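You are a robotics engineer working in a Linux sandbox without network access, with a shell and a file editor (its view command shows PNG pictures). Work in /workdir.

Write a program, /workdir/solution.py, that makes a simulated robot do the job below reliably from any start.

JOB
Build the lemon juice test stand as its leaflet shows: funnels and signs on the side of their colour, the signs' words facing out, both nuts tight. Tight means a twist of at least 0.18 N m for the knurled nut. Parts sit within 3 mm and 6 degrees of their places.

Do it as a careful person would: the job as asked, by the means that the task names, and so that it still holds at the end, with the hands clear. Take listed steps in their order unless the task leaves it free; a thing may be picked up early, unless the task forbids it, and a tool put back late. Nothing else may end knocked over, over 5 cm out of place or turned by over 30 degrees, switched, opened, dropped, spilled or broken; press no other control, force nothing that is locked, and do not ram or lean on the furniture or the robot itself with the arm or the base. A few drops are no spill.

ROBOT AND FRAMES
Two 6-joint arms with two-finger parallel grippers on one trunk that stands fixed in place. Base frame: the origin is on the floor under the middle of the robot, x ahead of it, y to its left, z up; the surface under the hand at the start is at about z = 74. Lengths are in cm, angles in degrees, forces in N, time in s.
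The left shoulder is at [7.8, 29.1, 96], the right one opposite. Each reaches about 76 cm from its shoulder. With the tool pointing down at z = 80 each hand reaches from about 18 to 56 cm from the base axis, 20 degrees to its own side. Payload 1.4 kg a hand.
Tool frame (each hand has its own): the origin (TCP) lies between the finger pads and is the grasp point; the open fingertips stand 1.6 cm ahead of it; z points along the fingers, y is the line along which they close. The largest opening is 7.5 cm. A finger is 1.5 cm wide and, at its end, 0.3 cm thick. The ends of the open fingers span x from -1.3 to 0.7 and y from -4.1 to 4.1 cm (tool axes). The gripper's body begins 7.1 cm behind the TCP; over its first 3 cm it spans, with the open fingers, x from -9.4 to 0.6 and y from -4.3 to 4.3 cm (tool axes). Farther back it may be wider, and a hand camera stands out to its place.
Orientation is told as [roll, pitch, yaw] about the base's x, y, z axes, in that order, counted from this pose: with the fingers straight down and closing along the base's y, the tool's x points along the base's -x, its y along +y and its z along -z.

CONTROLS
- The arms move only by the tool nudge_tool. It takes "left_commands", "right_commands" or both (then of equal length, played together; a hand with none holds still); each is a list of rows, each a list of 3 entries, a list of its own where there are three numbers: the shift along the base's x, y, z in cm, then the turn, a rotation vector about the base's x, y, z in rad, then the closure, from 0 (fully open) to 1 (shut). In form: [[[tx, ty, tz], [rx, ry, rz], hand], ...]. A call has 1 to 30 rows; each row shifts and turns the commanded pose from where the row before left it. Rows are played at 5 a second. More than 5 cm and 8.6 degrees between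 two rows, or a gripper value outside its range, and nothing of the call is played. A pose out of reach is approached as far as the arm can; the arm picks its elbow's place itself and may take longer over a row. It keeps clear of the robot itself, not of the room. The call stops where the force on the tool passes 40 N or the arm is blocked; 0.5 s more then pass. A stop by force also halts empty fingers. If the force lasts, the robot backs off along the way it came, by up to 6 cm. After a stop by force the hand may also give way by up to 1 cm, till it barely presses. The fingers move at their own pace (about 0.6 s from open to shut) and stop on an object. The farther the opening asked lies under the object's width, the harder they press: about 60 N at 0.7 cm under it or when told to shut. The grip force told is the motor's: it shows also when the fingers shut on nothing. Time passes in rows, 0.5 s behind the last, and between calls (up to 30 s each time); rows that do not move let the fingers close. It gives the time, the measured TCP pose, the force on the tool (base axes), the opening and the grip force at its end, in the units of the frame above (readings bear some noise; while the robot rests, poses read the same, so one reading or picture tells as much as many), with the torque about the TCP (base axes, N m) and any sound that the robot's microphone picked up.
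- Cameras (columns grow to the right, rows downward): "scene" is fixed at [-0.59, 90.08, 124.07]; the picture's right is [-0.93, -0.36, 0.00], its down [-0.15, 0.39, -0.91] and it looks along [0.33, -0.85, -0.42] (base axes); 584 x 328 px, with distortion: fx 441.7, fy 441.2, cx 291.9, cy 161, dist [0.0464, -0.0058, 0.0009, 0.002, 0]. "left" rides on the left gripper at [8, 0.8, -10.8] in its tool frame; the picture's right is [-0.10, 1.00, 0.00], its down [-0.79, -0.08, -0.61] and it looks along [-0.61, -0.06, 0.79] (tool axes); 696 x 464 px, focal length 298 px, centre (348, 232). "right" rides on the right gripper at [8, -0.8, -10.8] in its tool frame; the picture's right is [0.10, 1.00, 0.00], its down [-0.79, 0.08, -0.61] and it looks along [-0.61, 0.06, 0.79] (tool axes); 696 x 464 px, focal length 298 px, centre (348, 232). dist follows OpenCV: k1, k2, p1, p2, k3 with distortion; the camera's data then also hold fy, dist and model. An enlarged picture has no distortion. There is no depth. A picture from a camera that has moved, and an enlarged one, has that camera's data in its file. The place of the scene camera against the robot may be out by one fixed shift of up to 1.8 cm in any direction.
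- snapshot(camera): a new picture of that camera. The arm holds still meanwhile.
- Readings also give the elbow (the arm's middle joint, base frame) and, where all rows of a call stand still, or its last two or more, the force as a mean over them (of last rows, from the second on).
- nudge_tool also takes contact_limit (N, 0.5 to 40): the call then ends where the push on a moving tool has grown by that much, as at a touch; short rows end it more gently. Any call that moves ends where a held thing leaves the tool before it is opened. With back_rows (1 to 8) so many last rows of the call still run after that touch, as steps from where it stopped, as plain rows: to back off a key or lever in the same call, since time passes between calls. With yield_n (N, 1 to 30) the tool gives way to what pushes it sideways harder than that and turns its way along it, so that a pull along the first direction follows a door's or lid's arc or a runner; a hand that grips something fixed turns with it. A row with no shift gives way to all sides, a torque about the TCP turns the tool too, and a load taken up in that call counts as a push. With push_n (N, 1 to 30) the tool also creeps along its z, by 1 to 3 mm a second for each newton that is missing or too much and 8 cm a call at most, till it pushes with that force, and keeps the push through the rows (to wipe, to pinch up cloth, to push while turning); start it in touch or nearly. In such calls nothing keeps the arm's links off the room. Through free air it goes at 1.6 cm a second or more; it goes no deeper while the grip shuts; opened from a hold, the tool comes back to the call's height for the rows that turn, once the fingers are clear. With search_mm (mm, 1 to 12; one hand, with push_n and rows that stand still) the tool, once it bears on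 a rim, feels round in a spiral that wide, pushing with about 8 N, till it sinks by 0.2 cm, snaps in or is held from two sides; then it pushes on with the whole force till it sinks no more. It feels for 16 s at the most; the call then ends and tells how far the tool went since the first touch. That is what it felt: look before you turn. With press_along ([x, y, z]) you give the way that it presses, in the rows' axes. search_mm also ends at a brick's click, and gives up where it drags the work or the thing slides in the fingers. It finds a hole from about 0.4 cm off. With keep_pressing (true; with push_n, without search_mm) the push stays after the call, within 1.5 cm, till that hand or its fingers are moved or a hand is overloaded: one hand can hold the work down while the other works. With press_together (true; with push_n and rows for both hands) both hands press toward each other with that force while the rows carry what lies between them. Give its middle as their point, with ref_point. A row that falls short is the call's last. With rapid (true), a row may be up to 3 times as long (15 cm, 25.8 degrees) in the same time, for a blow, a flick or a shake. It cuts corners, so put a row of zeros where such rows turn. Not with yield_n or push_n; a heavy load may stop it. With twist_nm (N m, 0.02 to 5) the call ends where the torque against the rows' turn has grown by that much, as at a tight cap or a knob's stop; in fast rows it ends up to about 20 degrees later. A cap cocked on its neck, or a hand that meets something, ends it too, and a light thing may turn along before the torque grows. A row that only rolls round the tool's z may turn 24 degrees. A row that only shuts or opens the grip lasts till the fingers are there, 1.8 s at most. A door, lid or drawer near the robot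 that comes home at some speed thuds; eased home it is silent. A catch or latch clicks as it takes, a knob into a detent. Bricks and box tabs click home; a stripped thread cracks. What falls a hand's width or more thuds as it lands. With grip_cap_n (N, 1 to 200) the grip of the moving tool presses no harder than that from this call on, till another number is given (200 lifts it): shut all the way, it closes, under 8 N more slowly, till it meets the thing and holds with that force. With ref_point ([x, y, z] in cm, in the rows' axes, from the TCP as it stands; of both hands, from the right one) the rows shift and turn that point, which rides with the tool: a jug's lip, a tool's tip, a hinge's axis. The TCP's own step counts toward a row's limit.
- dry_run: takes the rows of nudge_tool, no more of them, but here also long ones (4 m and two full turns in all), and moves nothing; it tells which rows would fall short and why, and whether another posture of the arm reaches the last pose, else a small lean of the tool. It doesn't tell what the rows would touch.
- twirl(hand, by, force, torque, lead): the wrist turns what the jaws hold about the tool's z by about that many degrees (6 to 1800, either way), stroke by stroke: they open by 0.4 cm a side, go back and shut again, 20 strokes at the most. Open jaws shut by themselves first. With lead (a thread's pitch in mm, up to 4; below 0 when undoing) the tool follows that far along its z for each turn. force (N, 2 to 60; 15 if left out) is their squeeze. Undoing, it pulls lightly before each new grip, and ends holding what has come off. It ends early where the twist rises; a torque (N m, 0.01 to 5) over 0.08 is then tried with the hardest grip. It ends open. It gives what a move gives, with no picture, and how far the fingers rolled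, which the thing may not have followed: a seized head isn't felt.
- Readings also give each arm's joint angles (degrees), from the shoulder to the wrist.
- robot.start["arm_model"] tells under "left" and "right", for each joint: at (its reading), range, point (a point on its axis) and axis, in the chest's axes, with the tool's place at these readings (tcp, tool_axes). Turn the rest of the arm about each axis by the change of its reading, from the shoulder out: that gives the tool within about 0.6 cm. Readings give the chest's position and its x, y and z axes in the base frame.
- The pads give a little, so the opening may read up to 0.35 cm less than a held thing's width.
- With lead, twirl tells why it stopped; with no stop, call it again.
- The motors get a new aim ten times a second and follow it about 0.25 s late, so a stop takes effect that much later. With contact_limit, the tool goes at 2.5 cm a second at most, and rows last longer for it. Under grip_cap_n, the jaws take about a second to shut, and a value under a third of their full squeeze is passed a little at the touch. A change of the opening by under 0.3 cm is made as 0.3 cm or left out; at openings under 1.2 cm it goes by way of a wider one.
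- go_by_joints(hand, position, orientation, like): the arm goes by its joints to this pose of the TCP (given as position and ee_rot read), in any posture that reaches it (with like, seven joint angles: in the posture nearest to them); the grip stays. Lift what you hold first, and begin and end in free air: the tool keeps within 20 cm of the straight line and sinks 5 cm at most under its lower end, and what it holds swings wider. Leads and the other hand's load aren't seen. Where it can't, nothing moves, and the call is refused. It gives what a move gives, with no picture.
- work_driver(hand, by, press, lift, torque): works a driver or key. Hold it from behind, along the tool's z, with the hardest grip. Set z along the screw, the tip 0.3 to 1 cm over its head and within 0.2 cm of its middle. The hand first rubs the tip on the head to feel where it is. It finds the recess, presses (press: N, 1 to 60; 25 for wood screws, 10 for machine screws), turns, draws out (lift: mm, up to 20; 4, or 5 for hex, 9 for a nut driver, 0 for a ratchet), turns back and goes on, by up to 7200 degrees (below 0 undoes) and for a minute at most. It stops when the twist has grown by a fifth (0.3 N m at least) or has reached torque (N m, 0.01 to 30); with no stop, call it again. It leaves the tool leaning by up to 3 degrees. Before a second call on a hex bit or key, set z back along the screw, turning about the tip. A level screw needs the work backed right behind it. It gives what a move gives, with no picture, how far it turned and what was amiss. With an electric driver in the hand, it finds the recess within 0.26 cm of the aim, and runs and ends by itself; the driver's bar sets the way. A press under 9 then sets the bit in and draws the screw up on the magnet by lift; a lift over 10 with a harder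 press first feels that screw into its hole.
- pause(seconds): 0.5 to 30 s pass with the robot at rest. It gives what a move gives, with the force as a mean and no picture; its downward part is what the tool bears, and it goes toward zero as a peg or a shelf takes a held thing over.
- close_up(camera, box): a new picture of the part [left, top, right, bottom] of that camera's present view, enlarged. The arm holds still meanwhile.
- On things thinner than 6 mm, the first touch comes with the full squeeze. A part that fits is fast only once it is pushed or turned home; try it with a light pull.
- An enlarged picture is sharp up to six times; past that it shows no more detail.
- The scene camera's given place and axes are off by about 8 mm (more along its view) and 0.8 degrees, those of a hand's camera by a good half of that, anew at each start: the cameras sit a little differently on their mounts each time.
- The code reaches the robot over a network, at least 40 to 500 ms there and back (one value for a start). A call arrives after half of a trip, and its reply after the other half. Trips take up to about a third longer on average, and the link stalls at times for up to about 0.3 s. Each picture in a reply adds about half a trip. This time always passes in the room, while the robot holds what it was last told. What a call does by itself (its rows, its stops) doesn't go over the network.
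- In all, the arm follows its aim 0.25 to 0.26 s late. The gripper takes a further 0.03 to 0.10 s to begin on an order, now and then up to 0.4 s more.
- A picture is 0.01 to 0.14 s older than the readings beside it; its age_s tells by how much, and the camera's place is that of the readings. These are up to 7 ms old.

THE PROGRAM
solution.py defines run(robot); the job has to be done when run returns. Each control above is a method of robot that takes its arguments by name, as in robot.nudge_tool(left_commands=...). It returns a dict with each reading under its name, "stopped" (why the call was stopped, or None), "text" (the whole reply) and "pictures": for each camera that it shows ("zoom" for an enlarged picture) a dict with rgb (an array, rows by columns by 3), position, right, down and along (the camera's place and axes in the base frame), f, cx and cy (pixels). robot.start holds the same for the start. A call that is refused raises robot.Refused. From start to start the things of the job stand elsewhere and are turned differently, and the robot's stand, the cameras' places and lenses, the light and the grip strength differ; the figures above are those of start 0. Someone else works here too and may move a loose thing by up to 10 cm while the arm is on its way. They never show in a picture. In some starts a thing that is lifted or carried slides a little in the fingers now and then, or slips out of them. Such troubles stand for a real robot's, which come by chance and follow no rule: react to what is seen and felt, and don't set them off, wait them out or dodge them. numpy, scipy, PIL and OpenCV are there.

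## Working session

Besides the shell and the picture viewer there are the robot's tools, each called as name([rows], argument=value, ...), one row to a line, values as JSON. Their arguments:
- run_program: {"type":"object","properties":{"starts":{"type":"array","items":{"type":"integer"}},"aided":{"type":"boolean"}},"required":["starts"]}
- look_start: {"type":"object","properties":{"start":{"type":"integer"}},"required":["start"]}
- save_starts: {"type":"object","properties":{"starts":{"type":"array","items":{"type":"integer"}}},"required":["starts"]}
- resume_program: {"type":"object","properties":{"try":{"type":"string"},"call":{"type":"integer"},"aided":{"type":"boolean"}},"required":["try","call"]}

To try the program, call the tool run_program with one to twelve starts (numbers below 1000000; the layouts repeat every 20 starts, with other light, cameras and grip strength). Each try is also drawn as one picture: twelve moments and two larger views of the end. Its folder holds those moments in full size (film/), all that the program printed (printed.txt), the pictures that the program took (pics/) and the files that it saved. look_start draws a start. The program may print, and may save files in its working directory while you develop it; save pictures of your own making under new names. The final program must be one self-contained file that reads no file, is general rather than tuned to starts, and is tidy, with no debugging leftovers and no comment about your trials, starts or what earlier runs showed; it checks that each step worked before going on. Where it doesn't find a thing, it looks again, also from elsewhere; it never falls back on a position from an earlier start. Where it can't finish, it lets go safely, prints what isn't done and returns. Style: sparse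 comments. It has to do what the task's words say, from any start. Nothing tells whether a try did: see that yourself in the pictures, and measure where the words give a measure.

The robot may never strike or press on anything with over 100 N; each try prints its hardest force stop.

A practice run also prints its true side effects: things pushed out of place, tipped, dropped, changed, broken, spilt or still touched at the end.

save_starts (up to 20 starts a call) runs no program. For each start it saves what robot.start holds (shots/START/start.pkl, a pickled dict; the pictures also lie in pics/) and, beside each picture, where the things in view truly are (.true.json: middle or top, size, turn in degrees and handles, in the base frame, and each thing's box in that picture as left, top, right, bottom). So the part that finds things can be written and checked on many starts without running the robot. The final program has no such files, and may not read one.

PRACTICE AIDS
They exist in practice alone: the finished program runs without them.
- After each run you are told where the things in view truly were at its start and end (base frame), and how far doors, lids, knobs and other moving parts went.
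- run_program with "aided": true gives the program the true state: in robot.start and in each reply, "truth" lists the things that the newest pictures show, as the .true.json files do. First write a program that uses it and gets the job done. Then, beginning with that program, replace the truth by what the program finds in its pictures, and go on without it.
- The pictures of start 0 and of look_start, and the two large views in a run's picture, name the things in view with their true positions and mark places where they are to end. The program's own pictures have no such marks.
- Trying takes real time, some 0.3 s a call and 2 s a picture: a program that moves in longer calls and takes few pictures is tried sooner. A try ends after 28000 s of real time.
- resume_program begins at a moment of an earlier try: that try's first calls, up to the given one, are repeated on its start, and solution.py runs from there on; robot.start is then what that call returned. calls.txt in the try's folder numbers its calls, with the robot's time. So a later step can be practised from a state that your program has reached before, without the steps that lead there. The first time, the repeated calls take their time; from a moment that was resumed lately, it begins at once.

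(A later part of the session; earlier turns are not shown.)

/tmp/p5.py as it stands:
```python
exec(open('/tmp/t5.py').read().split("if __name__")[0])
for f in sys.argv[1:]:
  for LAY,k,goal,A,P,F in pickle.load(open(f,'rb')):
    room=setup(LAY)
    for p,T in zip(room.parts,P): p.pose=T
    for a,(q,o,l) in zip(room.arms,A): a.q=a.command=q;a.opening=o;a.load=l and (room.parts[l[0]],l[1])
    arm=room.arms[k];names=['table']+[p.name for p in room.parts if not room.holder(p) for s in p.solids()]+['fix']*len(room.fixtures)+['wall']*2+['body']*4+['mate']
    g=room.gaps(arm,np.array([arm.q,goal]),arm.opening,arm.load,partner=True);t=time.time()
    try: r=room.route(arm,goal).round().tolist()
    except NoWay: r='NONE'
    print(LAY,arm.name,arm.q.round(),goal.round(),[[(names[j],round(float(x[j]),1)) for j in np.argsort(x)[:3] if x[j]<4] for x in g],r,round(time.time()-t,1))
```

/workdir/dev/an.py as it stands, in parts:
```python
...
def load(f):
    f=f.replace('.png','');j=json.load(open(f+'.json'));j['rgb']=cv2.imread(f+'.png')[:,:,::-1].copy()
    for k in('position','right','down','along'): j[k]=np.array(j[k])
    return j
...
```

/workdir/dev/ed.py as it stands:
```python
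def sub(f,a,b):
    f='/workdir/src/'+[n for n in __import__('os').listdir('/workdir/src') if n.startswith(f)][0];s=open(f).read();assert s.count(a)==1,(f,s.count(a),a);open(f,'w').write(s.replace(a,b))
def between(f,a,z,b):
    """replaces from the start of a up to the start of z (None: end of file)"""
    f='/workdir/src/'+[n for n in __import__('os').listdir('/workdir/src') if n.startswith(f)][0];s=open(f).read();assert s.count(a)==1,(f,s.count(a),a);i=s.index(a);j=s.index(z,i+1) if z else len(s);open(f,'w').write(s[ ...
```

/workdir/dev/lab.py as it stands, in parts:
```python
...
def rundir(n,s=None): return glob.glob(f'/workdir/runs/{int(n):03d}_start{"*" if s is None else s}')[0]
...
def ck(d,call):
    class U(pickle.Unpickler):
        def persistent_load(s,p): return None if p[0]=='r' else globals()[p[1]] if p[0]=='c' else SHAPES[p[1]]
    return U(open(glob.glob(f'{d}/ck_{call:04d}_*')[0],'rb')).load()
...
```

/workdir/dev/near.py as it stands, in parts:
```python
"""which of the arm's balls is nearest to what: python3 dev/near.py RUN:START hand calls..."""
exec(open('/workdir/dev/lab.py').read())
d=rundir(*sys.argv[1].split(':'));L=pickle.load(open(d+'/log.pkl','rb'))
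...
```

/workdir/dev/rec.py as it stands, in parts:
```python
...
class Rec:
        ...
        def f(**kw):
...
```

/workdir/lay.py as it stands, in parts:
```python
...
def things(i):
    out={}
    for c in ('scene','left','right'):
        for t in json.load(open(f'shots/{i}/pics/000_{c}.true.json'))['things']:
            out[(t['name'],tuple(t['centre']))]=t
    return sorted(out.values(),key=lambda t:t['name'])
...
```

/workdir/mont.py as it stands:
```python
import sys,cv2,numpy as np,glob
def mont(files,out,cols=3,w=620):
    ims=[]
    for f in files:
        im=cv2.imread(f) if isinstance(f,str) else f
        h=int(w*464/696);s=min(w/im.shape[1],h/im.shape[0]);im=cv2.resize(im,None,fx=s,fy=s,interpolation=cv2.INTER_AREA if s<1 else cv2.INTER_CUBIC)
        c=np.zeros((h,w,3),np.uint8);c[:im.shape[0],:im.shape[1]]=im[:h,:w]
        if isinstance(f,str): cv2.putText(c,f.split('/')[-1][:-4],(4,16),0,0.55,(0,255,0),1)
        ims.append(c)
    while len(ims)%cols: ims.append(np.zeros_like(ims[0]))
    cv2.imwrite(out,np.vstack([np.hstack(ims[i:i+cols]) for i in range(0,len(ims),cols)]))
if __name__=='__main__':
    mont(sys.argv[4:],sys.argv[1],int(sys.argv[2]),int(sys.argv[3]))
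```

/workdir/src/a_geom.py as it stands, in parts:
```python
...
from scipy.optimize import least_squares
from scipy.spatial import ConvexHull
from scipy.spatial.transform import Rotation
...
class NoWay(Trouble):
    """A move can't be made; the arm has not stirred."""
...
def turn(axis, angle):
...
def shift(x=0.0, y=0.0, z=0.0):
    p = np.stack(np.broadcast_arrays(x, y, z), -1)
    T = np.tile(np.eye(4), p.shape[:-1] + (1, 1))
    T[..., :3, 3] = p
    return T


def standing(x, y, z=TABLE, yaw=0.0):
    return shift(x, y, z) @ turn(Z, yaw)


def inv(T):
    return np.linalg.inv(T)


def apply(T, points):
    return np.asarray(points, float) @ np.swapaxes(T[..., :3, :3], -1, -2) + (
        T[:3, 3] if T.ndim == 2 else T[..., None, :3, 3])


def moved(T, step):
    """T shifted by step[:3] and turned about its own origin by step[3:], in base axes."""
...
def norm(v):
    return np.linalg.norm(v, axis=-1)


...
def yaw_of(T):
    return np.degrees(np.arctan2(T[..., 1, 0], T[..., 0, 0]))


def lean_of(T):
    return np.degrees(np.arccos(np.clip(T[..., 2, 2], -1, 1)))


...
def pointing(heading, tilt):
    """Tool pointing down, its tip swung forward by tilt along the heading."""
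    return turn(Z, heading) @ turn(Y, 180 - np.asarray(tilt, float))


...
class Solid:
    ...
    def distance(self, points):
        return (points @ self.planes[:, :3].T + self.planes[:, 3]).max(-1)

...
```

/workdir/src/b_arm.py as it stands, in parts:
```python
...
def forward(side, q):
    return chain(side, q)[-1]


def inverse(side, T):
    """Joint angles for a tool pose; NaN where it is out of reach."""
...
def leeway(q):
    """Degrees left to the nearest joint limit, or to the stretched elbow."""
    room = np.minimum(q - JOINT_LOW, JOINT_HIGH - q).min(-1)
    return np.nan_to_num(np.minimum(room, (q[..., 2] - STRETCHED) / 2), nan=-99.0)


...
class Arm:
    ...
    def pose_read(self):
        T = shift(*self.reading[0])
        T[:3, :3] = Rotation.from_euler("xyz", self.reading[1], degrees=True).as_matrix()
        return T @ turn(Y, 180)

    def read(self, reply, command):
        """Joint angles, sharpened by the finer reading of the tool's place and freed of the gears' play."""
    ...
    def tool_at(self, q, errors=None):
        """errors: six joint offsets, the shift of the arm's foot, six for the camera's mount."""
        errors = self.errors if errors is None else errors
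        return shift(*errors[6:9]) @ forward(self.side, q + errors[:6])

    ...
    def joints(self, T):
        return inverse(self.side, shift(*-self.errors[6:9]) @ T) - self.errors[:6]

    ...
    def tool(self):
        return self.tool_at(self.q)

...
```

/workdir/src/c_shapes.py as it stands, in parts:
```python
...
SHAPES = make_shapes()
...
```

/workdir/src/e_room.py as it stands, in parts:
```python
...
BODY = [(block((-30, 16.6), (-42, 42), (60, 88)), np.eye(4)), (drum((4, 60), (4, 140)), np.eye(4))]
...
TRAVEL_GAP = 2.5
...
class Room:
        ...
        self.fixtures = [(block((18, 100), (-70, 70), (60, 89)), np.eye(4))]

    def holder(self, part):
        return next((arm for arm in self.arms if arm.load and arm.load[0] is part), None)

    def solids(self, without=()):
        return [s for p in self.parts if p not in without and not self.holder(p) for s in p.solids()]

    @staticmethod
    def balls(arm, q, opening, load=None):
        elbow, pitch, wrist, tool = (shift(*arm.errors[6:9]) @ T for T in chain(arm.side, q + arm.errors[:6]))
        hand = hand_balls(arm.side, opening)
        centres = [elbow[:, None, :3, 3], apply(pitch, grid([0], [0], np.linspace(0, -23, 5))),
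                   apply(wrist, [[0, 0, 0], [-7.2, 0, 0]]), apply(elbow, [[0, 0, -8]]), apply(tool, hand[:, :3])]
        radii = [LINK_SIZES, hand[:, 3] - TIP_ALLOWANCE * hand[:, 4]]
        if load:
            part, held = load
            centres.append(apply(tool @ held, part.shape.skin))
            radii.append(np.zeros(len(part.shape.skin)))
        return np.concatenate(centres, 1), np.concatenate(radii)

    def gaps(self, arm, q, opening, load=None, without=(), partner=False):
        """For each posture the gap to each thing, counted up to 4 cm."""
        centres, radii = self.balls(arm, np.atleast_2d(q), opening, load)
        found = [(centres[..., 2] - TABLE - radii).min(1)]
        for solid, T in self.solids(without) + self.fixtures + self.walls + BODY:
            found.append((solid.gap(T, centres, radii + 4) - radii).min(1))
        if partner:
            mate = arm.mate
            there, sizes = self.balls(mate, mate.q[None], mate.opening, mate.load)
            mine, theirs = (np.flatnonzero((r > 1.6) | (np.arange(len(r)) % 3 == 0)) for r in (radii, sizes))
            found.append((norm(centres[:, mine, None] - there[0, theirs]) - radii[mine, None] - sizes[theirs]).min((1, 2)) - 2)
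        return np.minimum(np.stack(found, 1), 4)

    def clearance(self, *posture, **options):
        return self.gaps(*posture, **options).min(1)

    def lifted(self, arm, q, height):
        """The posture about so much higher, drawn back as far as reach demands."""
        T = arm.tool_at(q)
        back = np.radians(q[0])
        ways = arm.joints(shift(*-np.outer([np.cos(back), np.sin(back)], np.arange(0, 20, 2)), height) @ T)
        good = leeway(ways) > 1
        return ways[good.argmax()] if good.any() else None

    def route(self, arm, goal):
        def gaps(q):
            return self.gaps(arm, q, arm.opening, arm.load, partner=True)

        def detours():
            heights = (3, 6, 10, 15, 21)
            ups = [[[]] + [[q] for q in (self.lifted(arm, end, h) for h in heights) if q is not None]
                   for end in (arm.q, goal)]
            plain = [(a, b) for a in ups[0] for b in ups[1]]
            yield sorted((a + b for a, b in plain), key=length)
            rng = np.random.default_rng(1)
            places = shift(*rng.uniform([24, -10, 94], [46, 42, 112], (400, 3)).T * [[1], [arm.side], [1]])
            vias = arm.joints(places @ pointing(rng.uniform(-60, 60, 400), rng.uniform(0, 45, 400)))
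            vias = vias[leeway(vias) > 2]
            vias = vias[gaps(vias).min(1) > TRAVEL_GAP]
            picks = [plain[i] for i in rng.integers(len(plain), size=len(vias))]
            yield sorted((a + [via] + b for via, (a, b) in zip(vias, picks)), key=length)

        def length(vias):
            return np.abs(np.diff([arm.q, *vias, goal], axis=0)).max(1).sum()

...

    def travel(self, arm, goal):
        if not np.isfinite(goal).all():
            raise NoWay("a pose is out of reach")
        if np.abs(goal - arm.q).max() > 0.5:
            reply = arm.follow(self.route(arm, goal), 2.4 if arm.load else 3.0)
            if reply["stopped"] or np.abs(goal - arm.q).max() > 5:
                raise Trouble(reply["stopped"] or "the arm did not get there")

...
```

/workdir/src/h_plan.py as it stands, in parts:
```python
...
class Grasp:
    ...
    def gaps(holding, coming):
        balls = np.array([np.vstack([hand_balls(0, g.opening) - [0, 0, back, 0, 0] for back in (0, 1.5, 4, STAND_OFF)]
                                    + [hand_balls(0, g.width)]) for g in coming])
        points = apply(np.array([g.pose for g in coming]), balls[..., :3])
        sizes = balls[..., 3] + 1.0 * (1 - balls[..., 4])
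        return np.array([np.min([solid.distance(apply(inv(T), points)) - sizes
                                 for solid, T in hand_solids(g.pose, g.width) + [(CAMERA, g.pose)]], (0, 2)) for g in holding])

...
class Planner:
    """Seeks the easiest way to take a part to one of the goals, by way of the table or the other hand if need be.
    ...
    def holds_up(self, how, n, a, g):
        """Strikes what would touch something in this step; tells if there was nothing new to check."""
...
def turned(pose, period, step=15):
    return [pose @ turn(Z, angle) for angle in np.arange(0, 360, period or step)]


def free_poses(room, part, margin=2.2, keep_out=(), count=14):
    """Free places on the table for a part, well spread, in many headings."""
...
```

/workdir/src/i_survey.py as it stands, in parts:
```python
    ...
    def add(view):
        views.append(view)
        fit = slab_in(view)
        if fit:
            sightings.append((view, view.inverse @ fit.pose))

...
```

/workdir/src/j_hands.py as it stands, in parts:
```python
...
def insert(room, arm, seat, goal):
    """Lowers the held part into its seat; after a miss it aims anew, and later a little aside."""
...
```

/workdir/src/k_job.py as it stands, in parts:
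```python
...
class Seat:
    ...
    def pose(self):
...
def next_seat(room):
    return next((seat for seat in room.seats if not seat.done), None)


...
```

```bash
cd /workdir && cp -r src /tmp/src_044 && python3 - <<'EOF'
exec(open('/workdir/dev/ed.py').read())
sub('a_','from scipy.spatial import ConvexHull','from scipy.sparse.csgraph import dijkstra\nfrom scipy.spatial import ConvexHull')
between('e_','    def lifted(self, arm, q, height):','    def travel(self, arm, goal):','''    @staticmethod
    def waypoints(arm, ends):
        """Postures to go by: above the ends, drawn back as far as reach demands; high over the table; round the ends."""
        above, rng = [], np.random.default_rng(1)
        for q, height in itertools.product(ends, (3, 6, 10, 15, 21)):
            ways = arm.joints(standing(0, 0, height, q[0]) @ shift(-np.arange(0, 20, 2)) @ turn(Z, -q[0]) @ arm.tool_at(q))
            above += list(ways[leeway(ways) > 1][:1])
        places = shift(*rng.uniform([24, -10, 94], [46, 42, 112], (200, 3)).T * [[1], [arm.side], [1]])
        high = arm.joints(places @ pointing(rng.uniform(-60, 60, 200), rng.uniform(0, 45, 200)))
        steps = rng.normal(size=(80, 6)) * [4, 4, 4, 8, 8, 12] + [0, 0, 5, 0, 0, 0]
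        round_ends = [moved(T @ shift(z=-back), steps * (back < 1)[:, None]) for T in arm.tool_at(ends) for back in [np.r_[2:14:3, np.zeros(76)]]]
        return np.reshape(above, (-1, 6)), high, arm.joints(np.vstack(round_ends))

    def route(self, arm, goal):
        """The shortest chain of joint moves that keeps clear; near its ends it may be as close to things as they are."""
        ends = np.array([arm.q, goal])
        close = self.gaps(arm, ends, arm.opening, arm.load, partner=True)
        close = np.minimum(close, np.maximum(close.min(1, keepdims=True), 0.8))

        def free(q):
            away = norm(arm.tool_at(q)[:, None, :3, 3] - arm.tool_at(ends)[:, :3, 3])
            need = np.minimum((close + widening * away[..., None]).min(1), TRAVEL_GAP) - 0.3
            return (self.gaps(arm, q, arm.opening, arm.load, partner=True) > need).all(1)

        def blocked(a, b):
            q = np.linspace(nodes[a], nodes[b], int(np.abs(nodes[b] - nodes[a]).max() / 2) + 2)
            return not (free(q[::4]).all() and free(q).all())

        groups = self.waypoints(arm, ends)
        for count, widening in ((1, 0.2), (1, 0.08), (3, 0.08)):
            nodes = np.vstack(groups[:count])
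            nodes = nodes[leeway(nodes) > 1]
            nodes = np.vstack([ends, nodes[free(nodes)] if len(nodes) else nodes])
            lengths, passed = np.abs(nodes[:, None] - nodes).max(-1) + 3, set()
            for _ in range(1500):
                following, path = dijkstra(lengths, indices=1, return_predecessors=True)[1], [0]
                while following[path[-1]] >= 0:
                    path.append(following[path[-1]])
                if len(path) < 2:
                    break
                for a, b in set(zip(path, path[1:])) - passed:
                    if blocked(a, b):
                        lengths[a, b] = lengths[b, a] = np.inf
                        break
                    passed.add((a, b))
                else:
                    return nodes[path[1:]]
        raise NoWay("no free way for the arm")

''')
sub('e_','''        round_ends = [moved(T @ shift(z=-back), steps * (back < 1)[:, None]) for T in arm.tool_at(ends) for back in [np.r_[2:14:3, np.zeros(76)]]]
        return np.reshape(above, (-1, 6)), high, arm.joints(np.vstack(round_ends))
''','''        round_ends = [np.vstack([moved(T, steps), T @ shift(z=-np.arange(2, 14, 3))]) for T in arm.tool_at(ends)]
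        return np.reshape(above, (-1, 6)), high, arm.joints(np.vstack(round_ends))
''')
EOF
grep -n "lifted" src/*.py; python3 /tmp/p5.py /tmp/c1.pkl /tmp/c2.pkl | sed 's/\[\[(.*)\]\] //'
```

```text
6 left [-58.  16. 112.  38.  -3. -14.] [16. -5. 92. 80.  0. 16.] [[-58.0, 12.0, 103.0, 52.0, -3.0, -14.0], [16.0, -5.0, 92.0, 80.0, 0.0, 16.0]] 0.1
6 left [-58.  16. 112.  38.  -3. -14.] [16. -5. 92. 80.  0. 16.] [[-58.0, 12.0, 103.0, 52.0, -3.0, -14.0], [16.0, -5.0, 92.0, 80.0, 0.0, 16.0]] 0.1
6 left [-58.  16. 112.  38.  -3. -14.] [16. -5. 92. 80.  0. 16.] [[-58.0, 12.0, 103.0, 52.0, -3.0, -14.0], [16.0, -5.0, 92.0, 80.0, 0.0, 16.0]] 0.2
6 left [-58.  16. 112.  38.  -3. -14.] [16. -5. 92. 80.  0. 16.] [[-58.0, 12.0, 103.0, 52.0, -3.0, -14.0], [16.0, -5.0, 92.0, 80.0, 0.0, 16.0]] 0.2
6 left [-58.  16. 112.  38.  -3. -14.] [16. -5. 92. 80.  0. 16.] [[-58.0, 12.0, 103.0, 52.0, -3.0, -14.0], [16.0, -5.0, 92.0, 80.0, 0.0, 16.0]] 0.1
14 left [-17.  15. 137.  21.  -0.  -2.] [-51.  37. 101.  35.  -1.  -6.] [[-17.0, 1.0, 126.0, 47.0, -0.0, -2.0], [-51.0, 31.0, 96.0, 46.0, -1.0, -6.0], [-51.0, 34.0, 99.0, 41.0, -1.0, -6.0], [-51.0, 37.0, 101.0, 35.0, -1.0, -6.0]] 0.2
14 right [45. 44. 46. 76. 15. 44.] [ 22.  54.  67.  40. -21. -47.] [[45.0, 41.0, 39.0, 79.0, 8.0, 36.0], [18.0, 49.0, 69.0, 25.0, -12.0, -33.0], [22.0, 54.0, 67.0, 40.0, -21.0, -47.0]] 0.4
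14 right [45. 44. 46. 76. 15. 44.] [ 17.  47.  86.  20. -33. -47.] [[45.0, 41.0, 39.0, 79.0, 8.0, 36.0], [12.0, 47.0, 69.0, 27.0, -16.0, -34.0], [17.0, 47.0, 86.0, 20.0, -33.0, -47.0]] 0.4
14 right [45. 44. 46. 76. 15. 44.] [ 22.  54.  67.  40. -21. -47.] [[45.0, 41.0, 39.0, 79.0, 8.0, 36.0], [18.0, 49.0, 69.0, 25.0, -12.0, -33.0], [22.0, 54.0, 67.0, 40.0, -21.0, -47.0]] 0.4
0 left [-51.  45.  68.  45. -17. -36.] [ 8. 39. 75. 52. -1. -3.] [[-51.0, 44.0, 56.0, 58.0, -17.0, -36.0], [8.0, 38.0, 63.0, 65.0, -1.0, -3.0], [8.0, 39.0, 75.0, 52.0, -1.0, -3.0]] 0.3
9 left [-40.  15. 114.  38.  -2. -10.] [16. -5. 92. 80.  0. 16.] [[-40.0, 11.0, 105.0, 51.0, -2.0, -10.0], [16.0, -5.0, 92.0, 80.0, 0.0, 16.0]] 0.1
9 left [-40.  15. 114.  38.  -2. -10.] [16. -5. 92. 80.  0. 16.] [[-40.0, 11.0, 105.0, 51.0, -2.0, -10.0], [16.0, -5.0, 92.0, 80.0, 0.0, 16.0]] 0.1
9 left [-40.  15. 114.  38.  -2. -10.] [16. -5. 92. 80.  0. 16.] [[-40.0, 11.0, 105.0, 51.0, -2.0, -10.0], [16.0, -5.0, 92.0, 80.0, 0.0, 16.0]] 0.1
9 left [-40.  15. 114.  38.  -2. -10.] [16. -5. 92. 80.  0. 16.] [[-40.0, 11.0, 105.0, 51.0, -2.0, -10.0], [16.0, -5.0, 92.0, 80.0, 0.0, 16.0]] 0.1
9 left [-49.  30.  92.  52.  -2. -19.] [16. -5. 92. 80.  0. 16.] [[-49.0, 27.0, 82.0, 64.0, -2.0, -19.0], [16.0, -5.0, 92.0, 80.0, 0.0, 16.0]] 0.1
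10 left [16. 55. 70. 12. 25. 24.] [-25.  38. 100.  -6.  -3.  -3.] [[16.0, 49.0, 57.0, 30.0, 25.0, 24.0], [-25.0, 31.0, 95.0, 5.0, -3.0, -3.0], [-25.0, 38.0, 100.0, -6.0, -3.0, -3.0]] 0.2
10 left [16. 55. 70. 12. 25. 24.] [-22.  38.  99.  -5.  11.   9.] [[16.0, 49.0, 57.0, 30.0, 25.0, 24.0], [-22.0, 32.0, 94.0, 6.0, 11.0, 9.0], [-22.0, 38.0, 99.0, -5.0, 11.0, 9.0]] 0.2
10 left [16. 55. 70. 12. 25. 24.] [-29.  39.  97.  -3. -17. -15.] [[16.0, 49.0, 57.0, 30.0, 25.0, 24.0], [-29.0, 36.0, 95.0, 3.0, -17.0, -15.0], [-29.0, 39.0, 97.0, -3.0, -17.0, -15.0]] 0.2
10 left [16. 55. 70. 12. 25. 24.] [-19.  40.  94.   2.  24.  22.] [[16.0, 49.0, 57.0, 30.0, 25.0, 24.0], [-19.0, 35.0, 89.0, 13.0, 24.0, 22.0], [-19.0, 40.0, 94.0, 2.0, 24.0, 22.0]] 0.2
10 left [16. 55. 70. 12. 25. 24.] [-31.  42.  91.   7. -29. -29.] [[16.0, 49.0, 57.0, 30.0, 25.0, 24.0], [-31.0, 39.0, 88.0, 12.0, -29.0, -29.0], [-31.0, 42.0, 91.0, 7.0, -29.0, -29.0]] 0.2
```

```bash
cd /workdir && cat > /tmp/p6.py <<'EOF'
exec(open('/workdir/dev/lab.py').read())
say=lambda *a:None
room=ck(rundir(*sys.argv[1].split(':')),int(sys.argv[2]));seat=next_seat(room)
for p in room.parts: p.shape=SHAPES[p.kind]
T=seat.pose();p=min([p for p in room.parts if (p.kind,p.colour)==(seat.kind,seat.colour) and not p.done],key=lambda p:norm(p.pose[:2,3]-T[:2,3]))
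print(room.table,[(q.name,q.pose[:2,3].round().tolist(),round(yaw_of(q.pose))) for q in room.parts])
P=Planner(room,p,turned(T,p.shape.period));c0=P.cost.copy()
names=['table']+[q.name for q in room.parts if q is not p for s in q.solids()]+['fix']*len(room.fixtures)+['wall']*2+['body']*4
for n in range(min(3,len(P.poses))):
    for a in (0,1):
        P.holds_up('x',n,a,0)
        for g in np.flatnonzero(np.isfinite(c0[n,a]))[:14]:
            G=P.grasps[g];arm=room.arms[a]
            q=np.array([arm.joints(shift(z=l)@P.poses[n]@G.pose@shift(z=-b)) for l,b in [(0,0)]+P.moves])
            C,R=room.balls(arm,q,G.opening);gg=room.gaps(arm,q,G.opening,without=[p])
            k=np.unravel_index(gg.argmin(),gg.shape);S=room.solids([p])+room.fixtures+room.walls+BODY
            b=(S[k[1]-1][0].distance(apply(inv(S[k[1]-1][1]),C[k[0]]))-R).argmin() if k[1] else (C[k[0],:,2]-R).argmin()
            print(n,arm.name,g,round(180-lean_of(G.pose)),round(c0[n,a,g],1),round(P.cost[n,a,g],1),gg.min().round(2),int(k[0]),names[k[1]],b)
print(len(free_poses(room,p)))
try: print([(h,a.name,P.grasps.index(g)) for h,a,g,_ in P.steps()])
except Trouble as e: print(e)
EOF
python3 /tmp/p6.py 44:74 373; python3 -c "
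import sys;sys.path.insert(0,'/workdir')
from lay import things
for i in (14,): print([(t['name'],t['centre'],t['yaw']) for t in things(i)])"
```

```text
(np.float64(18.5), np.float64(90.5), np.float64(-58.5), np.float64(51.5)) [('slab', [41.0, -2.0], -92), ('bridge', [30.0, -4.0], 90), ('red funnel', [49.0, -27.0], 88), ('blue funnel', [60.0, -41.0], -179), ('cone', [54.0, -6.0], -4), ('cone', [22.0, -10.0], -12), ('rack', [48.0, 27.0], -100), ('red sign', [36.0, -13.0], -92), ('blue sign', [37.0, 9.0], -92), ('post', [42.0, 10.0], -91), ('post', [42.0, -15.0], 178), ('sieve', [34.0, -26.0], 0), ('sieve', [32.0, -47.0], 0), ('nut', [44.0, 44.0], 0), ('nut', [29.0, 23.0], 0), ('glass', [42.0, -7.0], -47), ('glass', [42.0, 3.0], 29)]
0 left 10 0 0.4 inf 0.02 0 red sign 53
0 left 11 7 0.4 inf 0.74 2 body 71
0 left 12 14 0.5 inf -0.75 2 body 71
0 left 13 21 0.6 inf -2.31 2 body 71
0 left 14 28 0.9 inf -3.98 2 body 71
0 left 15 35 1.2 inf -5.14 2 body 71
0 left 16 42 1.6 inf -6.03 2 body 71
0 left 17 49 2.0 inf -6.67 2 body 71
0 left 18 56 2.5 inf -7.01 2 body 71
0 left 19 63 3.1 inf -7.04 2 body 71
0 right 10 0 0.3 inf 0.02 0 red sign 53
0 right 11 7 0.3 inf 0.73 2 body 71
0 right 12 14 0.4 inf -0.75 2 body 71
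0 right 13 21 0.6 inf -2.31 2 body 71
0 right 14 28 0.8 inf -3.99 2 body 71
0 right 15 35 1.2 inf -5.14 2 body 71
0 right 16 42 1.6 inf -6.04 2 body 71
0 right 17 49 2.0 inf -6.67 2 body 71
0 right 18 56 2.6 inf -7.02 2 body 71
0 right 19 63 3.2 inf -7.05 2 body 71
1 left 2 14 0.8 0.8 4.0 0 slab 9
1 left 3 21 0.6 0.6 4.0 0 slab 9
1 left 4 28 0.7 0.7 4.0 0 slab 9
1 left 5 35 0.9 0.9 4.0 0 slab 9
1 left 6 42 1.2 1.2 4.0 0 slab 9
1 left 7 49 1.5 1.5 4.0 0 slab 71
1 left 8 56 1.9 1.9 4.0 0 slab 71
1 left 9 63 2.3 2.3 4.0 0 slab 71
1 right 1 7 0.6 0.6 4.0 0 slab 9
1 right 2 14 0.5 0.5 4.0 0 slab 10
1 right 3 21 0.6 0.6 4.0 0 slab 9
1 right 4 28 0.7 0.7 4.0 0 slab 9
1 right 5 35 0.9 0.9 4.0 0 slab 9
1 right 6 42 1.2 1.2 4.0 0 slab 9
1 right 7 49 1.6 1.6 4.0 0 slab 71
1 right 8 56 2.0 2.0 4.0 0 slab 71
1 right 9 63 2.5 2.5 4.0 0 slab 71
2 left 12 14 0.8 0.8 4.0 0 slab 9
2 left 13 21 0.6 0.6 4.0 0 slab 9
2 left 14 28 0.7 0.7 4.0 0 slab 9
2 left 15 35 0.9 0.9 4.0 0 slab 9
2 left 16 42 1.2 1.2 4.0 0 slab 9
2 left 17 49 1.5 1.5 4.0 0 slab 71
2 left 18 56 1.9 1.9 4.0 0 slab 71
2 left 19 63 2.3 2.3 4.0 0 slab 71
2 right 11 7 0.6 0.6 4.0 0 slab 9
2 right 12 14 0.5 0.5 4.0 0 slab 10
2 right 13 21 0.6 0.6 4.0 0 slab 9
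2 right 14 28 0.7 0.7 4.0 0 slab 9
2 right 15 35 0.9 0.9 4.0 0 slab 9
2 right 16 42 1.2 1.2 4.0 0 slab 9
2 right 17 49 1.6 1.6 4.0 0 slab 71
2 right 18 56 2.0 2.0 4.0 0 slab 71
2 right 19 63 2.5 2.5 4.0 0 slab 71
16
no grasp gets the bridge to its place
[('blue funnel', [61.3, -40.5, 76.7], 179.0), ('blue sign', [44.6, 23.1, 77.7], -99.0), ('funnel bridge', [30.5, -3.7, 74.6], -90.0), ('knurled nut', [29.5, 22.9, 74.8], -105.0), ('knurled nut', [44.5, 44.1, 74.8], -76.0), ('marble slab', [41.5, -2.4, 75.1], -91.0), ('pip sieve', [34.5, -25.9, 75.6], -113.0), ('pip sieve', [33.4, -46.8, 75.6], 117.0), ('reamer cone', [54.2, -5.6, 76.7], 87.0), ('reamer cone', [22.9, -10.4, 76.7], -73.0), ('red funnel', [50.6, -26.9, 76.7], 89.0), ('red sign', [46.1, 31.8, 77.7], -99.0), ('square post', [51.6, 30.0, 81.4], -99.0), ('square post', [50.5, 22.9, 81.4], -99.0), ('test glass', [26.0, 15.2, 77.8], -179.0), ('test glass', [29.4, 34.8, 77.8], -97.0)]
```

```bash
cd /workdir && tail -50 runs/044_start60/say.txt | cut -c1-200
```

```text
    probe 2.8 [-0.04  0.06  2.68 -2.24  4.98  0.12]
    wiggle [ 0.34 -0.01  2.67 -2.48  5.44 -0.53]
    held cone 0.77 0.69 110 [-0.01  0.   -0.03 -0.1   0.19 -0.03] 
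    base sieve 0.66 0.55 60 [ 0.22 -0.01  0.03  0.02  0.31  0.01]
    seen [ 0.12 -0.01  2.68 -2.69  5.2  -0.43] -0.09
    TRUE [('reamer cone', [44.5, -1.0, 95.4], -100.0, 6), ('reamer cone', [40.6, -33.1, 76.7], -130.0, 0)]
    held cone 0.81 0.64 110 [ 0.05 -0.01 -0.03  0.13  1.37 -0.04] 
    base sieve 0.53 0.29 73 [ 0.43 -0.39  0.03 -0.39  1.28 -0.15]
    came [ 0.45  0.29  3.79  0.48 -1.16  0.21]
     trim 2 [ 0.24  0.16 -1.79  0.43 -0.23 -0.23]
    held cone 0.78 0.74 110 [ 0.   -0.    0.01  0.   -0.   -0.02] 
    base sieve 0.5 0.44 89 [-0.01  0.03 -0.01  0.06  0.1  -0.01]
     trim 6 [ 0.23  0.18 -2.72 -0.11 -0.3  -0.33]
     trim 0 [ 0.01 -0.03 -0.54  1.31 -2.82 -0.39]
    probe 2.8 [ 0.    0.26  2.73 -1.82  3.95  0.38]
    wiggle [1.12 1.44 2.65 0.52 2.67 0.4 ]
    held cone 0.79 0.57 110 [ 0.07 -0.   -0.1  -0.16  3.88 -0.39] SLID
    base sieve 0.57 0.39 87 [-0.32  0.11 -0.01 -0.05 -0.34 -0.01]
    seen [ 1.46  1.22  2.71 -3.23  2.62  1.21] 0.13
    TRUE [('reamer cone', [45.8, 0.0, 95.4], -98.0, 5), ('reamer cone', [40.6, -33.1, 76.7], -130.0, 0)]
   RESET ['right hand out of reach, approached as far as the arm can: row 2 (row 2: joint 4 at its end (1 is at the shoulder); short by 1.8 cm and 3.0 degrees)']
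Traceback (most recent call last):
  File "solution.py", line 2466, in run
    else: _run(r)
          ~~~~^^^
  File "solution.py", line 2396, in run
    build(room)
    ~~~~~^^^^^^
  File "solution.py", line 2362, in build
    fill(room, seat)
    ~~~~^^^^^^^^^^^^
  File "solution.py", line 2343, in fill
    if step_on(room, part, goals, seat):
       ~~~~~~~^^^^^^^^^^^^^^^^^^^^^^^^^
  File "solution.py", line 2292, in step_on
    insert(room, arm, seat, pose)
    ~~~~~~^^^^^^^^^^^^^^^^^^^^^^^
  File "solution.py", line 2053, in insert
    say('    came', step_to(goal, arm.tool @ arm.load[1])) #dev
                    ~~~~~~~^^^^^^^^^^^^^^^^^^^^^^^^^^^^^^
  File "solution.py", line 83, in step_to
    spin = Rotation.from_matrix((B[..., :3, :3] @ np.swapaxes(A[..., :3, :3], -1, -2)).reshape(-1, 3, 3))
  File "scipy/spatial/transform/_rotation.pyx", line 1159, in scipy.spatial.transform._rotation.Rotation.from_matrix
numpy.linalg.LinAlgError: SVD did not converge
```

```bash
cd /workdir && grep -n -B14 -A22 "MISSED" runs/044_start66/say.txt | grep -v "see \|base " | cut -c1-220 | head -90
```

```text
542-   stroke 129 2.47 [0.08, -0.09, 0.09]
543-   stroke 129 2.5 [0.07, -0.06, 0.06]
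544-   stroke 129 2.52 [0.05, -0.08, 0.08]
547-    TRUE [('knurled nut', [47.3, -17.1, 88.4], 35.0, 0), ('knurled nut', [49.4, 7.7, 88.6], 50.0, 1)]
548-   gap 0.20124515824362843
549-   stroke 129 2.35 [0.01, -0.05, 0.12]
550-   stroke 129 2.35 [0.06, -0.05, 0.09]
551-   stroke 129 2.33 [0.05, -0.08, 0.1]
554-    TRUE [('knurled nut', [47.3, -17.1, 88.4], 35.0, 0), ('knurled nut', [49.4, 7.7, 88.5], 26.0, 1)]
555-   gap 0.11837960481564946
556:   MISSED 0.0
557-    TROUBLE the arm did not get there
559-      like 0.46 -0.27 1.05 [50.78  7.79 88.3 ] 0
561-      like 0.39 -0.03 0.19 [56.93 18.22 74.83] 0
563-      like 0.34 -0.03 0.17 [58.68 26.31 74.83] 0
565-      like 0.28 0.03 0.14 [58.85 -1.   74.83] 0
567-      like 0.51 -0.17 1.02 [50.68  7.84 88.3 ] 5
569-      like 0.64 -0.56 1.0 [50.48  7.91 88.31] 65
571-      like 0.59 -0.59 0.69 [50.66  8.02 88.28] 71
573-      like 0.54 -0.11 0.8 [50.17  7.8  88.94] 59
575-      like 0.35 -0.42 0.8 [50.96  8.25 88.39] 88
577-      like 0.5 -0.6 0.86 [50.58  7.97 87.87] 130
--
617-      like 1.0 -0.17 0.92 [50.79  7.83 88.45] 173
619-      like 0.0 -0.0 0.0 [50.69  7.79 74.8 ] 0
621-      like 0.0 -0.0 0.0 [50.69  7.79 74.8 ] 180
622-    found again nut 1.4 [50.69  7.79 88.39] 0
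623-    TRUE [('knurled nut', [47.3, -17.1, 88.4], 36.0, 0), ('knurled nut', [49.4, 7.9, 88.5], 19.0, 0)]
626-    TRUE [('knurled nut', [47.3, -17.1, 88.4], 36.0, 0), ('knurled nut', [49.4, 7.9, 88.5], 19.0, 0)]
629-    TRUE [('knurled nut', [47.3, -17.1, 88.4], 36.0, 0), ('knurled nut', [49.4, 7.9, 88.5], 19.0, 0)]
630-   gap 0.08262240712884361
631:   MISSED 0.0
634-    TRUE [('knurled nut', [47.3, -17.1, 88.4], 36.0, 0), ('knurled nut', [49.4, 7.9, 88.5], 19.0, 0)]
635-   stroke 130 2.33 [0.01, -0.08, 0.15]
636:   MISSED 0.0
637-    TROUBLE the arm did not get there
638-Traceback (most recent call last):
639-  File "solution.py", line 2365, in build
640-    screw_on(room, seat)
641-    ~~~~~~~~^^^^^^^^^^^^
642-  File "solution.py", line 2194, in screw_on
643-    if stroke(left - count % 3 * span * PITCH / 360) and gap() < 0.15:
644-       ~~~~~~^^^^^^^^^^^^^^^^^^^^^^^^^^^^^^^^^^^^^^^
645-  File "solution.py", line 2163, in stroke
646-    grip(force)
647-    ~~~~^^^^^^^
648-  File "solution.py", line 2157, in grip
649-    come()
650-    ~~~~^^
651-  File "solution.py", line 2145, in come
652-    room.travel(arm, arm.joints(standing(*nut.pose[:3, 3] + [0, 0, 3], start) @ hold))
653-    ~~~~~~~~~~~^^^^^^^^^^^^^^^^^^^^^^^^^^^^^^^^^^^^^^^^^^^^^^^^^^^^^^^^^^^^^^^^^^^^^^^
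654-  File "solution.py", line 975, in travel
655-    raise Trouble(reply["stopped"] or "the arm did not get there")
656-<run_path>.Trouble: the arm did not get there
657-
658-During handling of the above exception, another exception occurred:
```

```bash
cd /workdir && python3 - <<'EOF'
import pickle,numpy as np
L=pickle.load(open('runs/044_start60/log.pkl','rb'))
for n in range(len(L)-4,len(L)):
    name,kw,r=L[n];print(n,name,{k:(len(v) if 'commands' in k else v) for k,v in kw.items()},r.get('right_joint angles'),r.get('right_position'),r.get('right_ee_rot'),r.get('stopped'),r.get('refused'))
L=pickle.load(open('runs/044_start66/log.pkl','rb'))
ns=[n for n in range(1,len(L)) if L[n][2].get('left_grip_width',9)<.1 or L[n][2].get('right_grip_width',9)<.1];print(ns)
for n in range(ns[0]-6,ns[0]+7):
    name,kw,r=L[n];print(n,name,{k:(len(v) if 'commands' in k else v) for k,v in kw.items()},r.get('left_joint angles'),r.get('left_position'),r.get('left_grip_width'),r.get('left_contact_force'),r.get('stopped'),r.get('refused'),[t for t in r.get('text','').split('\n') if 'reach' in t or 'clear' in t])
EOF
tail -32 runs/044_start66/say.txt | cut -c1-200
```

```text
1628 close_up {'camera': 'right', 'box': [171, 54, 550, 307]} None None None None None
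1629 nudge_tool {'right_commands': 13} [29.7, 59.7, 0.0, 19.5, 82.1, 57.8, -58.5] [49.25, 1.29, 96.83] [-0.6, -36.7, 93.9] None None
1630 nudge_tool {'right_commands': 30} [29.7, 61.5, 0.0, 15.6, 83.7, 57.7, -58.5] [49.44, 1.37, 96.97] [-1.1, -37.0, 94.2] None None
1631 go_by_joints {'hand': 'right', 'position': [49.44, 1.37, 96.97], 'orientation': [-1.1, -37.0, 94.2]} [29.8, 64.6, 0.0, 13.0, 86.4, 57.7, -58.5] [48.96, 1.16, 95.29] [2.3, -35.6, 92.2] None None
[614, 638, 651]
608 nudge_tool {'left_commands': 10, 'twist_nm': 0.2} [22.0, 48.7, 0.0, 52.6, 71.1, 65.7, -63.0] [49.52, 8.86, 90.32] 2.33 [-10.9, 3.3, -0.2] None None []
609 nudge_tool {'left_commands': 1} [22.0, 48.7, 0.0, 52.0, 71.6, 65.7, -63.0] [49.53, 8.87, 90.56] 2.33 [-9.0, 3.0, -4.5] None None []
610 nudge_tool {'left_commands': 1} [22.0, 48.7, 0.0, 51.4, 71.7, 65.7, -63.0] [49.7, 8.81, 90.83] 5.42 [-6.6, 1.6, -2.0] None None []
611 nudge_tool {'left_commands': 22} [32.1, 51.6, 0.0, 47.0, 75.5, 117.7, 70.8] [49.51, 7.47, 90.57] 5.42 [-8.6, 6.7, -2.3] None None []
612 snapshot {'camera': 'left'} None None None None None None []
613 close_up {'camera': 'left', 'box': [287, 134, 413, 218]} None None None None None None []
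614 nudge_tool {'left_commands': 1, 'grip_cap_n': 28} [32.3, 51.6, 0.0, 46.5, 76.4, 118.0, 71.4] [49.36, 7.45, 90.78] 0.0 [-2.6, 1.9, 1.6] None None []
615 nudge_tool {'left_commands': 1} [32.4, 51.7, 0.0, 46.5, 76.4, 118.0, 71.4] [49.33, 7.4, 90.8] 5.4 [-4.1, 2.7, -0.4] None None []
616 nudge_tool {'left_commands': 10} [32.3, 55.0, 0.0, 33.4, 86.4, 117.9, 71.4] [49.38, 7.41, 93.74] 5.4 [-3.0, 1.7, -1.0] None None []
617 nudge_tool {'left_commands': 6} [31.7, 53.5, 0.0, 36.3, 84.4, 117.3, 70.9] [49.49, 7.74, 93.64] 5.4 [8.3, -7.0, 2.0] None None []
618 nudge_tool {'left_commands': 1} [31.7, 53.6, 0.0, 36.3, 84.4, 117.2, 70.9] [49.5, 7.73, 93.64] 5.4 [7.8, -5.1, 1.3] None None []
619 nudge_tool {'right_commands': 1} [31.7, 53.5, 0.0, 36.3, 84.4, 117.2, 70.9] [49.5, 7.74, 93.65] 5.4 [8.4, -6.2, 2.1] None None []
620 nudge_tool {'left_commands': 28} [29.3, 30.6, 0.0, 70.0, 72.8, 85.5, -32.1] [41.13, 11.42, 95.72] 5.4 [6.6, -4.2, 2.5] None None []
       ~~~~~~^^^^^^^^^^^^^^^^^^^^^^^^^^^^^^^^^^^^^^^
  File "solution.py", line 2163, in stroke
    grip(force)
    ~~~~^^^^^^^
  File "solution.py", line 2157, in grip
    come()
    ~~~~^^
  File "solution.py", line 2145, in come
    room.travel(arm, arm.joints(standing(*nut.pose[:3, 3] + [0, 0, 3], start) @ hold))
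    ~~~~~~~~~~~^^^^^^^^^^^^^^^^^^^^^^^^^^^^^^^^^^^^^^^^^^^^^^^^^^^^^^^^^^^^^^^^^^^^^^^
  File "solution.py", line 975, in travel
    raise Trouble(reply["stopped"] or "the arm did not get there")
<run_path>.Trouble: the arm did not get there

During handling of the above exception, another exception occurred:

Traceback (most recent call last):
  File "solution.py", line 2396, in run
    build(room)
    ~~~~~^^^^^^
  File "solution.py", line 2372, in build
    find_again(room, seat.part)
    ~~~~~~~~~~^^^^^^^^^^^^^^^^^
  File "solution.py", line 1875, in find_again
    views = look_round(room, part, place)
  File "solution.py", line 1838, in look_round
    room.travel(arm, q[k])
    ~~~~~~~~~~~^^^^^^^^^^^
  File "solution.py", line 975, in travel
    raise Trouble(reply["stopped"] or "the arm did not get there")
<run_path>.Trouble: the arm did not get there
```

```bash
cd /workdir && cat > /tmp/p7.py <<'EOF'
exec(open('/workdir/dev/lab.py').read())
d=rundir(*sys.argv[1].split(':'));L=pickle.load(open(d+'/log.pkl','rb'));a,b=map(int,sys.argv[2:4])
n=max(k for k in (int(f.split('ck_')[1][:4]) for f in glob.glob(d+'/ck_*')) if k<=a);room=ck(d,n);arm=[x for x in room.arms if x.name==sys.argv[4]][0]
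print(arm.bias,arm.gain)
cmd=None
for c in range(n,b):
    name,kw,r=L[c]
    if 'left_joint angles' not in r: continue
    if cmd is None: cmd=forward(arm.side,arm.command)
    else:
        for t,ro,_ in kw.get(arm.name+'_commands',[]): cmd=moved(cmd,np.r_[t,np.degrees(ro)])
    arm.read(r,inverse(arm.side,cmd))
    if r['stopped'] or name=='go_by_joints': cmd=arm.pose_read()
    if c>=a: print(c,{k:(len(v) if 'commands' in k else v) for k,v in kw.items()},arm.tool[:3,3],arm.q.round(1),(arm.command-arm.q).round(1),arm.width)
EOF
python3 /tmp/p7.py 44:66 590 619 left; grep -n "CK" runs/044_start66/say.txt | tail -3
```

```text
[ 0.    0.25 -0.13 -0.17 -0.15  0.01] [0.81 1.07 0.89 1.1  0.96 0.66]
590 {'left_commands': 23, 'twist_nm': 0.2} [50.78  8.1  90.52] [-22.3  48.7  52.5  71.   24.   62.9] [ 0.6  1.6  0.3 -0.1  1.9  1.6] 2.52
591 {'left_commands': 1} [50.75  8.01 90.6 ] [-22.4  48.8  52.1  71.4  24.1  63.2] [ 0.4 -0.5  0.2 -0.6 -0.2 -0.3] 2.52
592 {'left_commands': 1} [51.01  7.97 91.02] [-22.3  48.8  51.2  71.6  24.1  63.2] [ 0.4 -0.5  1.1 -0.8 -0.2 -0.3] 5.42
593 {'left_commands': 22} [50.42  6.97 90.47] [-31.8  50.9  48.6  74.6 -27.5 -70.5] [-0.5  1.3  0.6 -0.1 -1.4 -1.1] 5.42
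596 {'left_commands': 1, 'grip_cap_n': 15} [50.44  6.96 90.54] [-31.9  51.4  47.5  75.6 -27.7 -71.2] [-0.4  0.8  1.7 -1.  -1.1 -0.3] 2.35
597 {'left_commands': 23, 'twist_nm': 0.2} [50.84  8.35 90.51] [-22.   48.6  52.6  71.1  24.1  63.1] [ 0.4  1.5  0.5 -0.3  1.9  1.5] 2.35
598 {'left_commands': 1} [50.85  8.34 90.72] [-22.   48.7  51.9  71.7  24.1  63.3] [ 0.3 -0.5  0.5 -0.8 -0.2 -0.2] 2.35
599 {'left_commands': 1} [50.9   8.34 90.85] [-22.   48.6  51.8  71.8  24.1  63.3] [ 0.3 -0.4  0.6 -0.8 -0.1 -0.2] 5.45
600 {'left_commands': 22} [50.44  7.03 90.62] [-31.8  50.7  48.6  74.6 -27.4 -70.3] [-0.5  1.3  1.  -0.3 -1.4 -1.2] 5.45
601 {'left_commands': 1, 'grip_cap_n': 15} [50.42  7.08 90.65] [-31.8  51.   47.9  75.4 -27.7 -71.1] [-0.5  0.9  1.7 -1.1 -1.1 -0.4] 2.35
602 {'left_commands': 23, 'twist_nm': 0.2} [50.85  8.2  90.61] [-22.2  48.6  52.5  71.   24.1  62.9] [ 0.5  1.5  0.7 -0.4  1.9  1.7] 2.35
603 {'left_commands': 1} [50.88  8.21 90.63] [-22.1  48.7  52.2  71.2  24.1  63.2] [ 0.3 -0.5  0.1 -0.4 -0.1 -0.3] 2.35
604 {'left_commands': 1} [50.98  8.17 90.85] [-22.1  48.6  51.9  71.3  24.1  63.2] [ 0.3 -0.4  0.4 -0.4 -0.2 -0.3] 5.35
605 {'left_commands': 22} [50.5   7.03 90.6 ] [-31.8  50.6  48.9  74.3 -27.6 -70.5] [-0.5  1.4  0.8 -0.1 -1.2 -1. ] 5.35
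606 {'left_commands': 1, 'grip_cap_n': 28} [50.43  7.09 90.61] [-31.8  51.   48.   75.3 -27.8 -71.1] [-0.5  0.9  1.7 -1.1 -1.  -0.4] 2.33
607 {'left_commands': 30, 'twist_nm': 0.2} [50.36  8.04 90.57] [-24.2  38.5  71.   50.3  13.1  27.3] [ 0.6  1.8  0.1 -0.3  2.   2.3] 2.33
608 {'left_commands': 10, 'twist_nm': 0.2} [50.75  8.15 90.58] [-22.2  48.6  52.5  71.1  24.2  62.9] [ 0.6  1.5  0.7 -0.5  1.7  1.7] 2.33
609 {'left_commands': 1} [50.74  8.13 90.73] [-22.2  48.7  52.   71.6  24.3  63. ] [ 0.4 -0.5  0.4 -0.7 -0.2 -0.2] 2.33
610 {'left_commands': 1} [50.93  8.06 91.03] [-22.2  48.7  51.3  71.8  24.3  63. ] [ 0.3 -0.5  1.  -0.8 -0.2 -0.2] 5.42
611 {'left_commands': 22} [50.58  6.81 90.7 ] [-31.9  51.6  46.8  75.6 -27.6 -70.7] [-0.4  0.4  2.9 -1.5 -1.2 -0.7] 5.42
614 {'left_commands': 1, 'grip_cap_n': 28} [50.31  6.61 90.91] [-32.4  51.6  46.3  76.5 -27.9 -71.4] [ 0.1  0.4  3.5 -2.4 -0.9 -0.1] 0.0
615 {'left_commands': 1} [50.25  6.47 90.92] [-32.6  51.6  46.3  76.5 -27.9 -71.4] [ 0.3  0.4  3.5 -2.4 -0.9 -0.1] 5.4
616 {'left_commands': 10} [50.32  6.47 93.82] [-32.5  54.9  33.4  86.4 -27.9 -71.4] [ 0.3  0.8  0.3  0.3 -0.1 -0.1] 5.4
617 {'left_commands': 6} [50.42  6.85 93.63] [-31.9  53.8  36.   84.7 -27.3 -70.9] [ 0.7 -4.4  6.1 -5.   1.   0.8] 5.4
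618 {'left_commands': 1} [50.44  6.83 93.62] [-31.9  53.8  35.9  84.7 -27.3 -70.9] [ 0.7 -4.4  6.1 -5.   1.   0.8] 5.4
365:    CHECK glass True 0.52 0.5 134 43
391:CK 339 bridge0 579.5 464 63
477:CK 480 nut1 943.0 682 70
```

```bash
cd /workdir && for d in runs/044_*; do echo $d; python3 - <<EOF
import re
s=open('$d/say.txt').read()
for part in s.split('CK ')[7:9]:
    w=re.findall(r'stroke (\d+) ([\d.]+)',part);t=re.findall(r'tighten (\S+) (\S+) (\S+)',part)
    if w: print('  ',w[0][0],' '.join(x[1] for x in w),'|',[x[1] for x in t])
EOF
done 2>&1 | cut -c1-220
```

```text
runs/044_start45
   89 2.38 2.37 2.37 2.37 2.37 2.37 2.37 2.37 2.37 2.35 2.37 2.37 2.37 2.37 2.37 2.37 2.35 2.37 2.35 2.32 2.34 2.34 2.34 2.34 2.34 | ['0.27', '0.13', '-0.02', '0.08', '0.34', '0.45']
runs/044_start46
   180 2.52 2.52 2.52 2.52 2.48 2.38 2.38 2.38 2.38 2.38 2.35 2.38 2.38 | ['0.28', '0.36']
runs/044_start60
   179 2.55 2.55 2.51 2.51 2.51 2.39 2.36 2.36 2.36 2.36 2.36 2.36 2.36 | ['0.32', '0.42']
runs/044_start63
   89 2.38 2.35 2.35 2.35 2.35 2.35 2.35 2.35 2.35 2.35 2.35 2.35 2.35 2.35 2.38 2.38 2.38 2.38 2.35 2.38 2.38 2.32 2.35 2.35 2.35 | ['0.0', '0.25', '0.3', '0.38']
runs/044_start65
runs/044_start66
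runs/044_start70
   90 2.36 2.38 2.36 2.38 2.36 2.36 2.38 2.36 2.36 2.36 2.38 2.36 2.36 2.36 2.36 2.38 2.38 2.38 2.34 2.34 2.36 2.36 2.36 2.34 2.36 | ['0.26', '0.35']
runs/044_start74
runs/044_start76
   99 2.52 2.52 2.45 2.35 2.38 2.38 2.38 2.38 2.38 2.38 2.38 2.38 2.38 2.38 2.35 2.38 2.38 2.33 2.35 2.35 2.35 2.35 2.35 2.35 | ['0.34', '0.47']
runs/044_start77
   139 2.52 2.52 2.52 2.52 2.48 2.37 2.37 2.37 2.37 2.37 2.37 2.37 2.37 2.37 2.37 2.37 | ['0.39']
runs/044_start78
   150 2.38 2.5 2.52 2.38 2.36 2.36 2.5 2.52 2.36 2.36 2.36 2.36 2.36 2.48 2.5 2.32 | ['0.31', '0.36']
runs/044_start79
   109 2.53 2.37 2.53 2.46 2.37 2.53 2.42 2.46 2.53 2.37 2.53 2.44 2.46 2.53 2.37 2.53 2.42 2.46 2.46 2.34 2.34 | ['0.33', '0.43']
```

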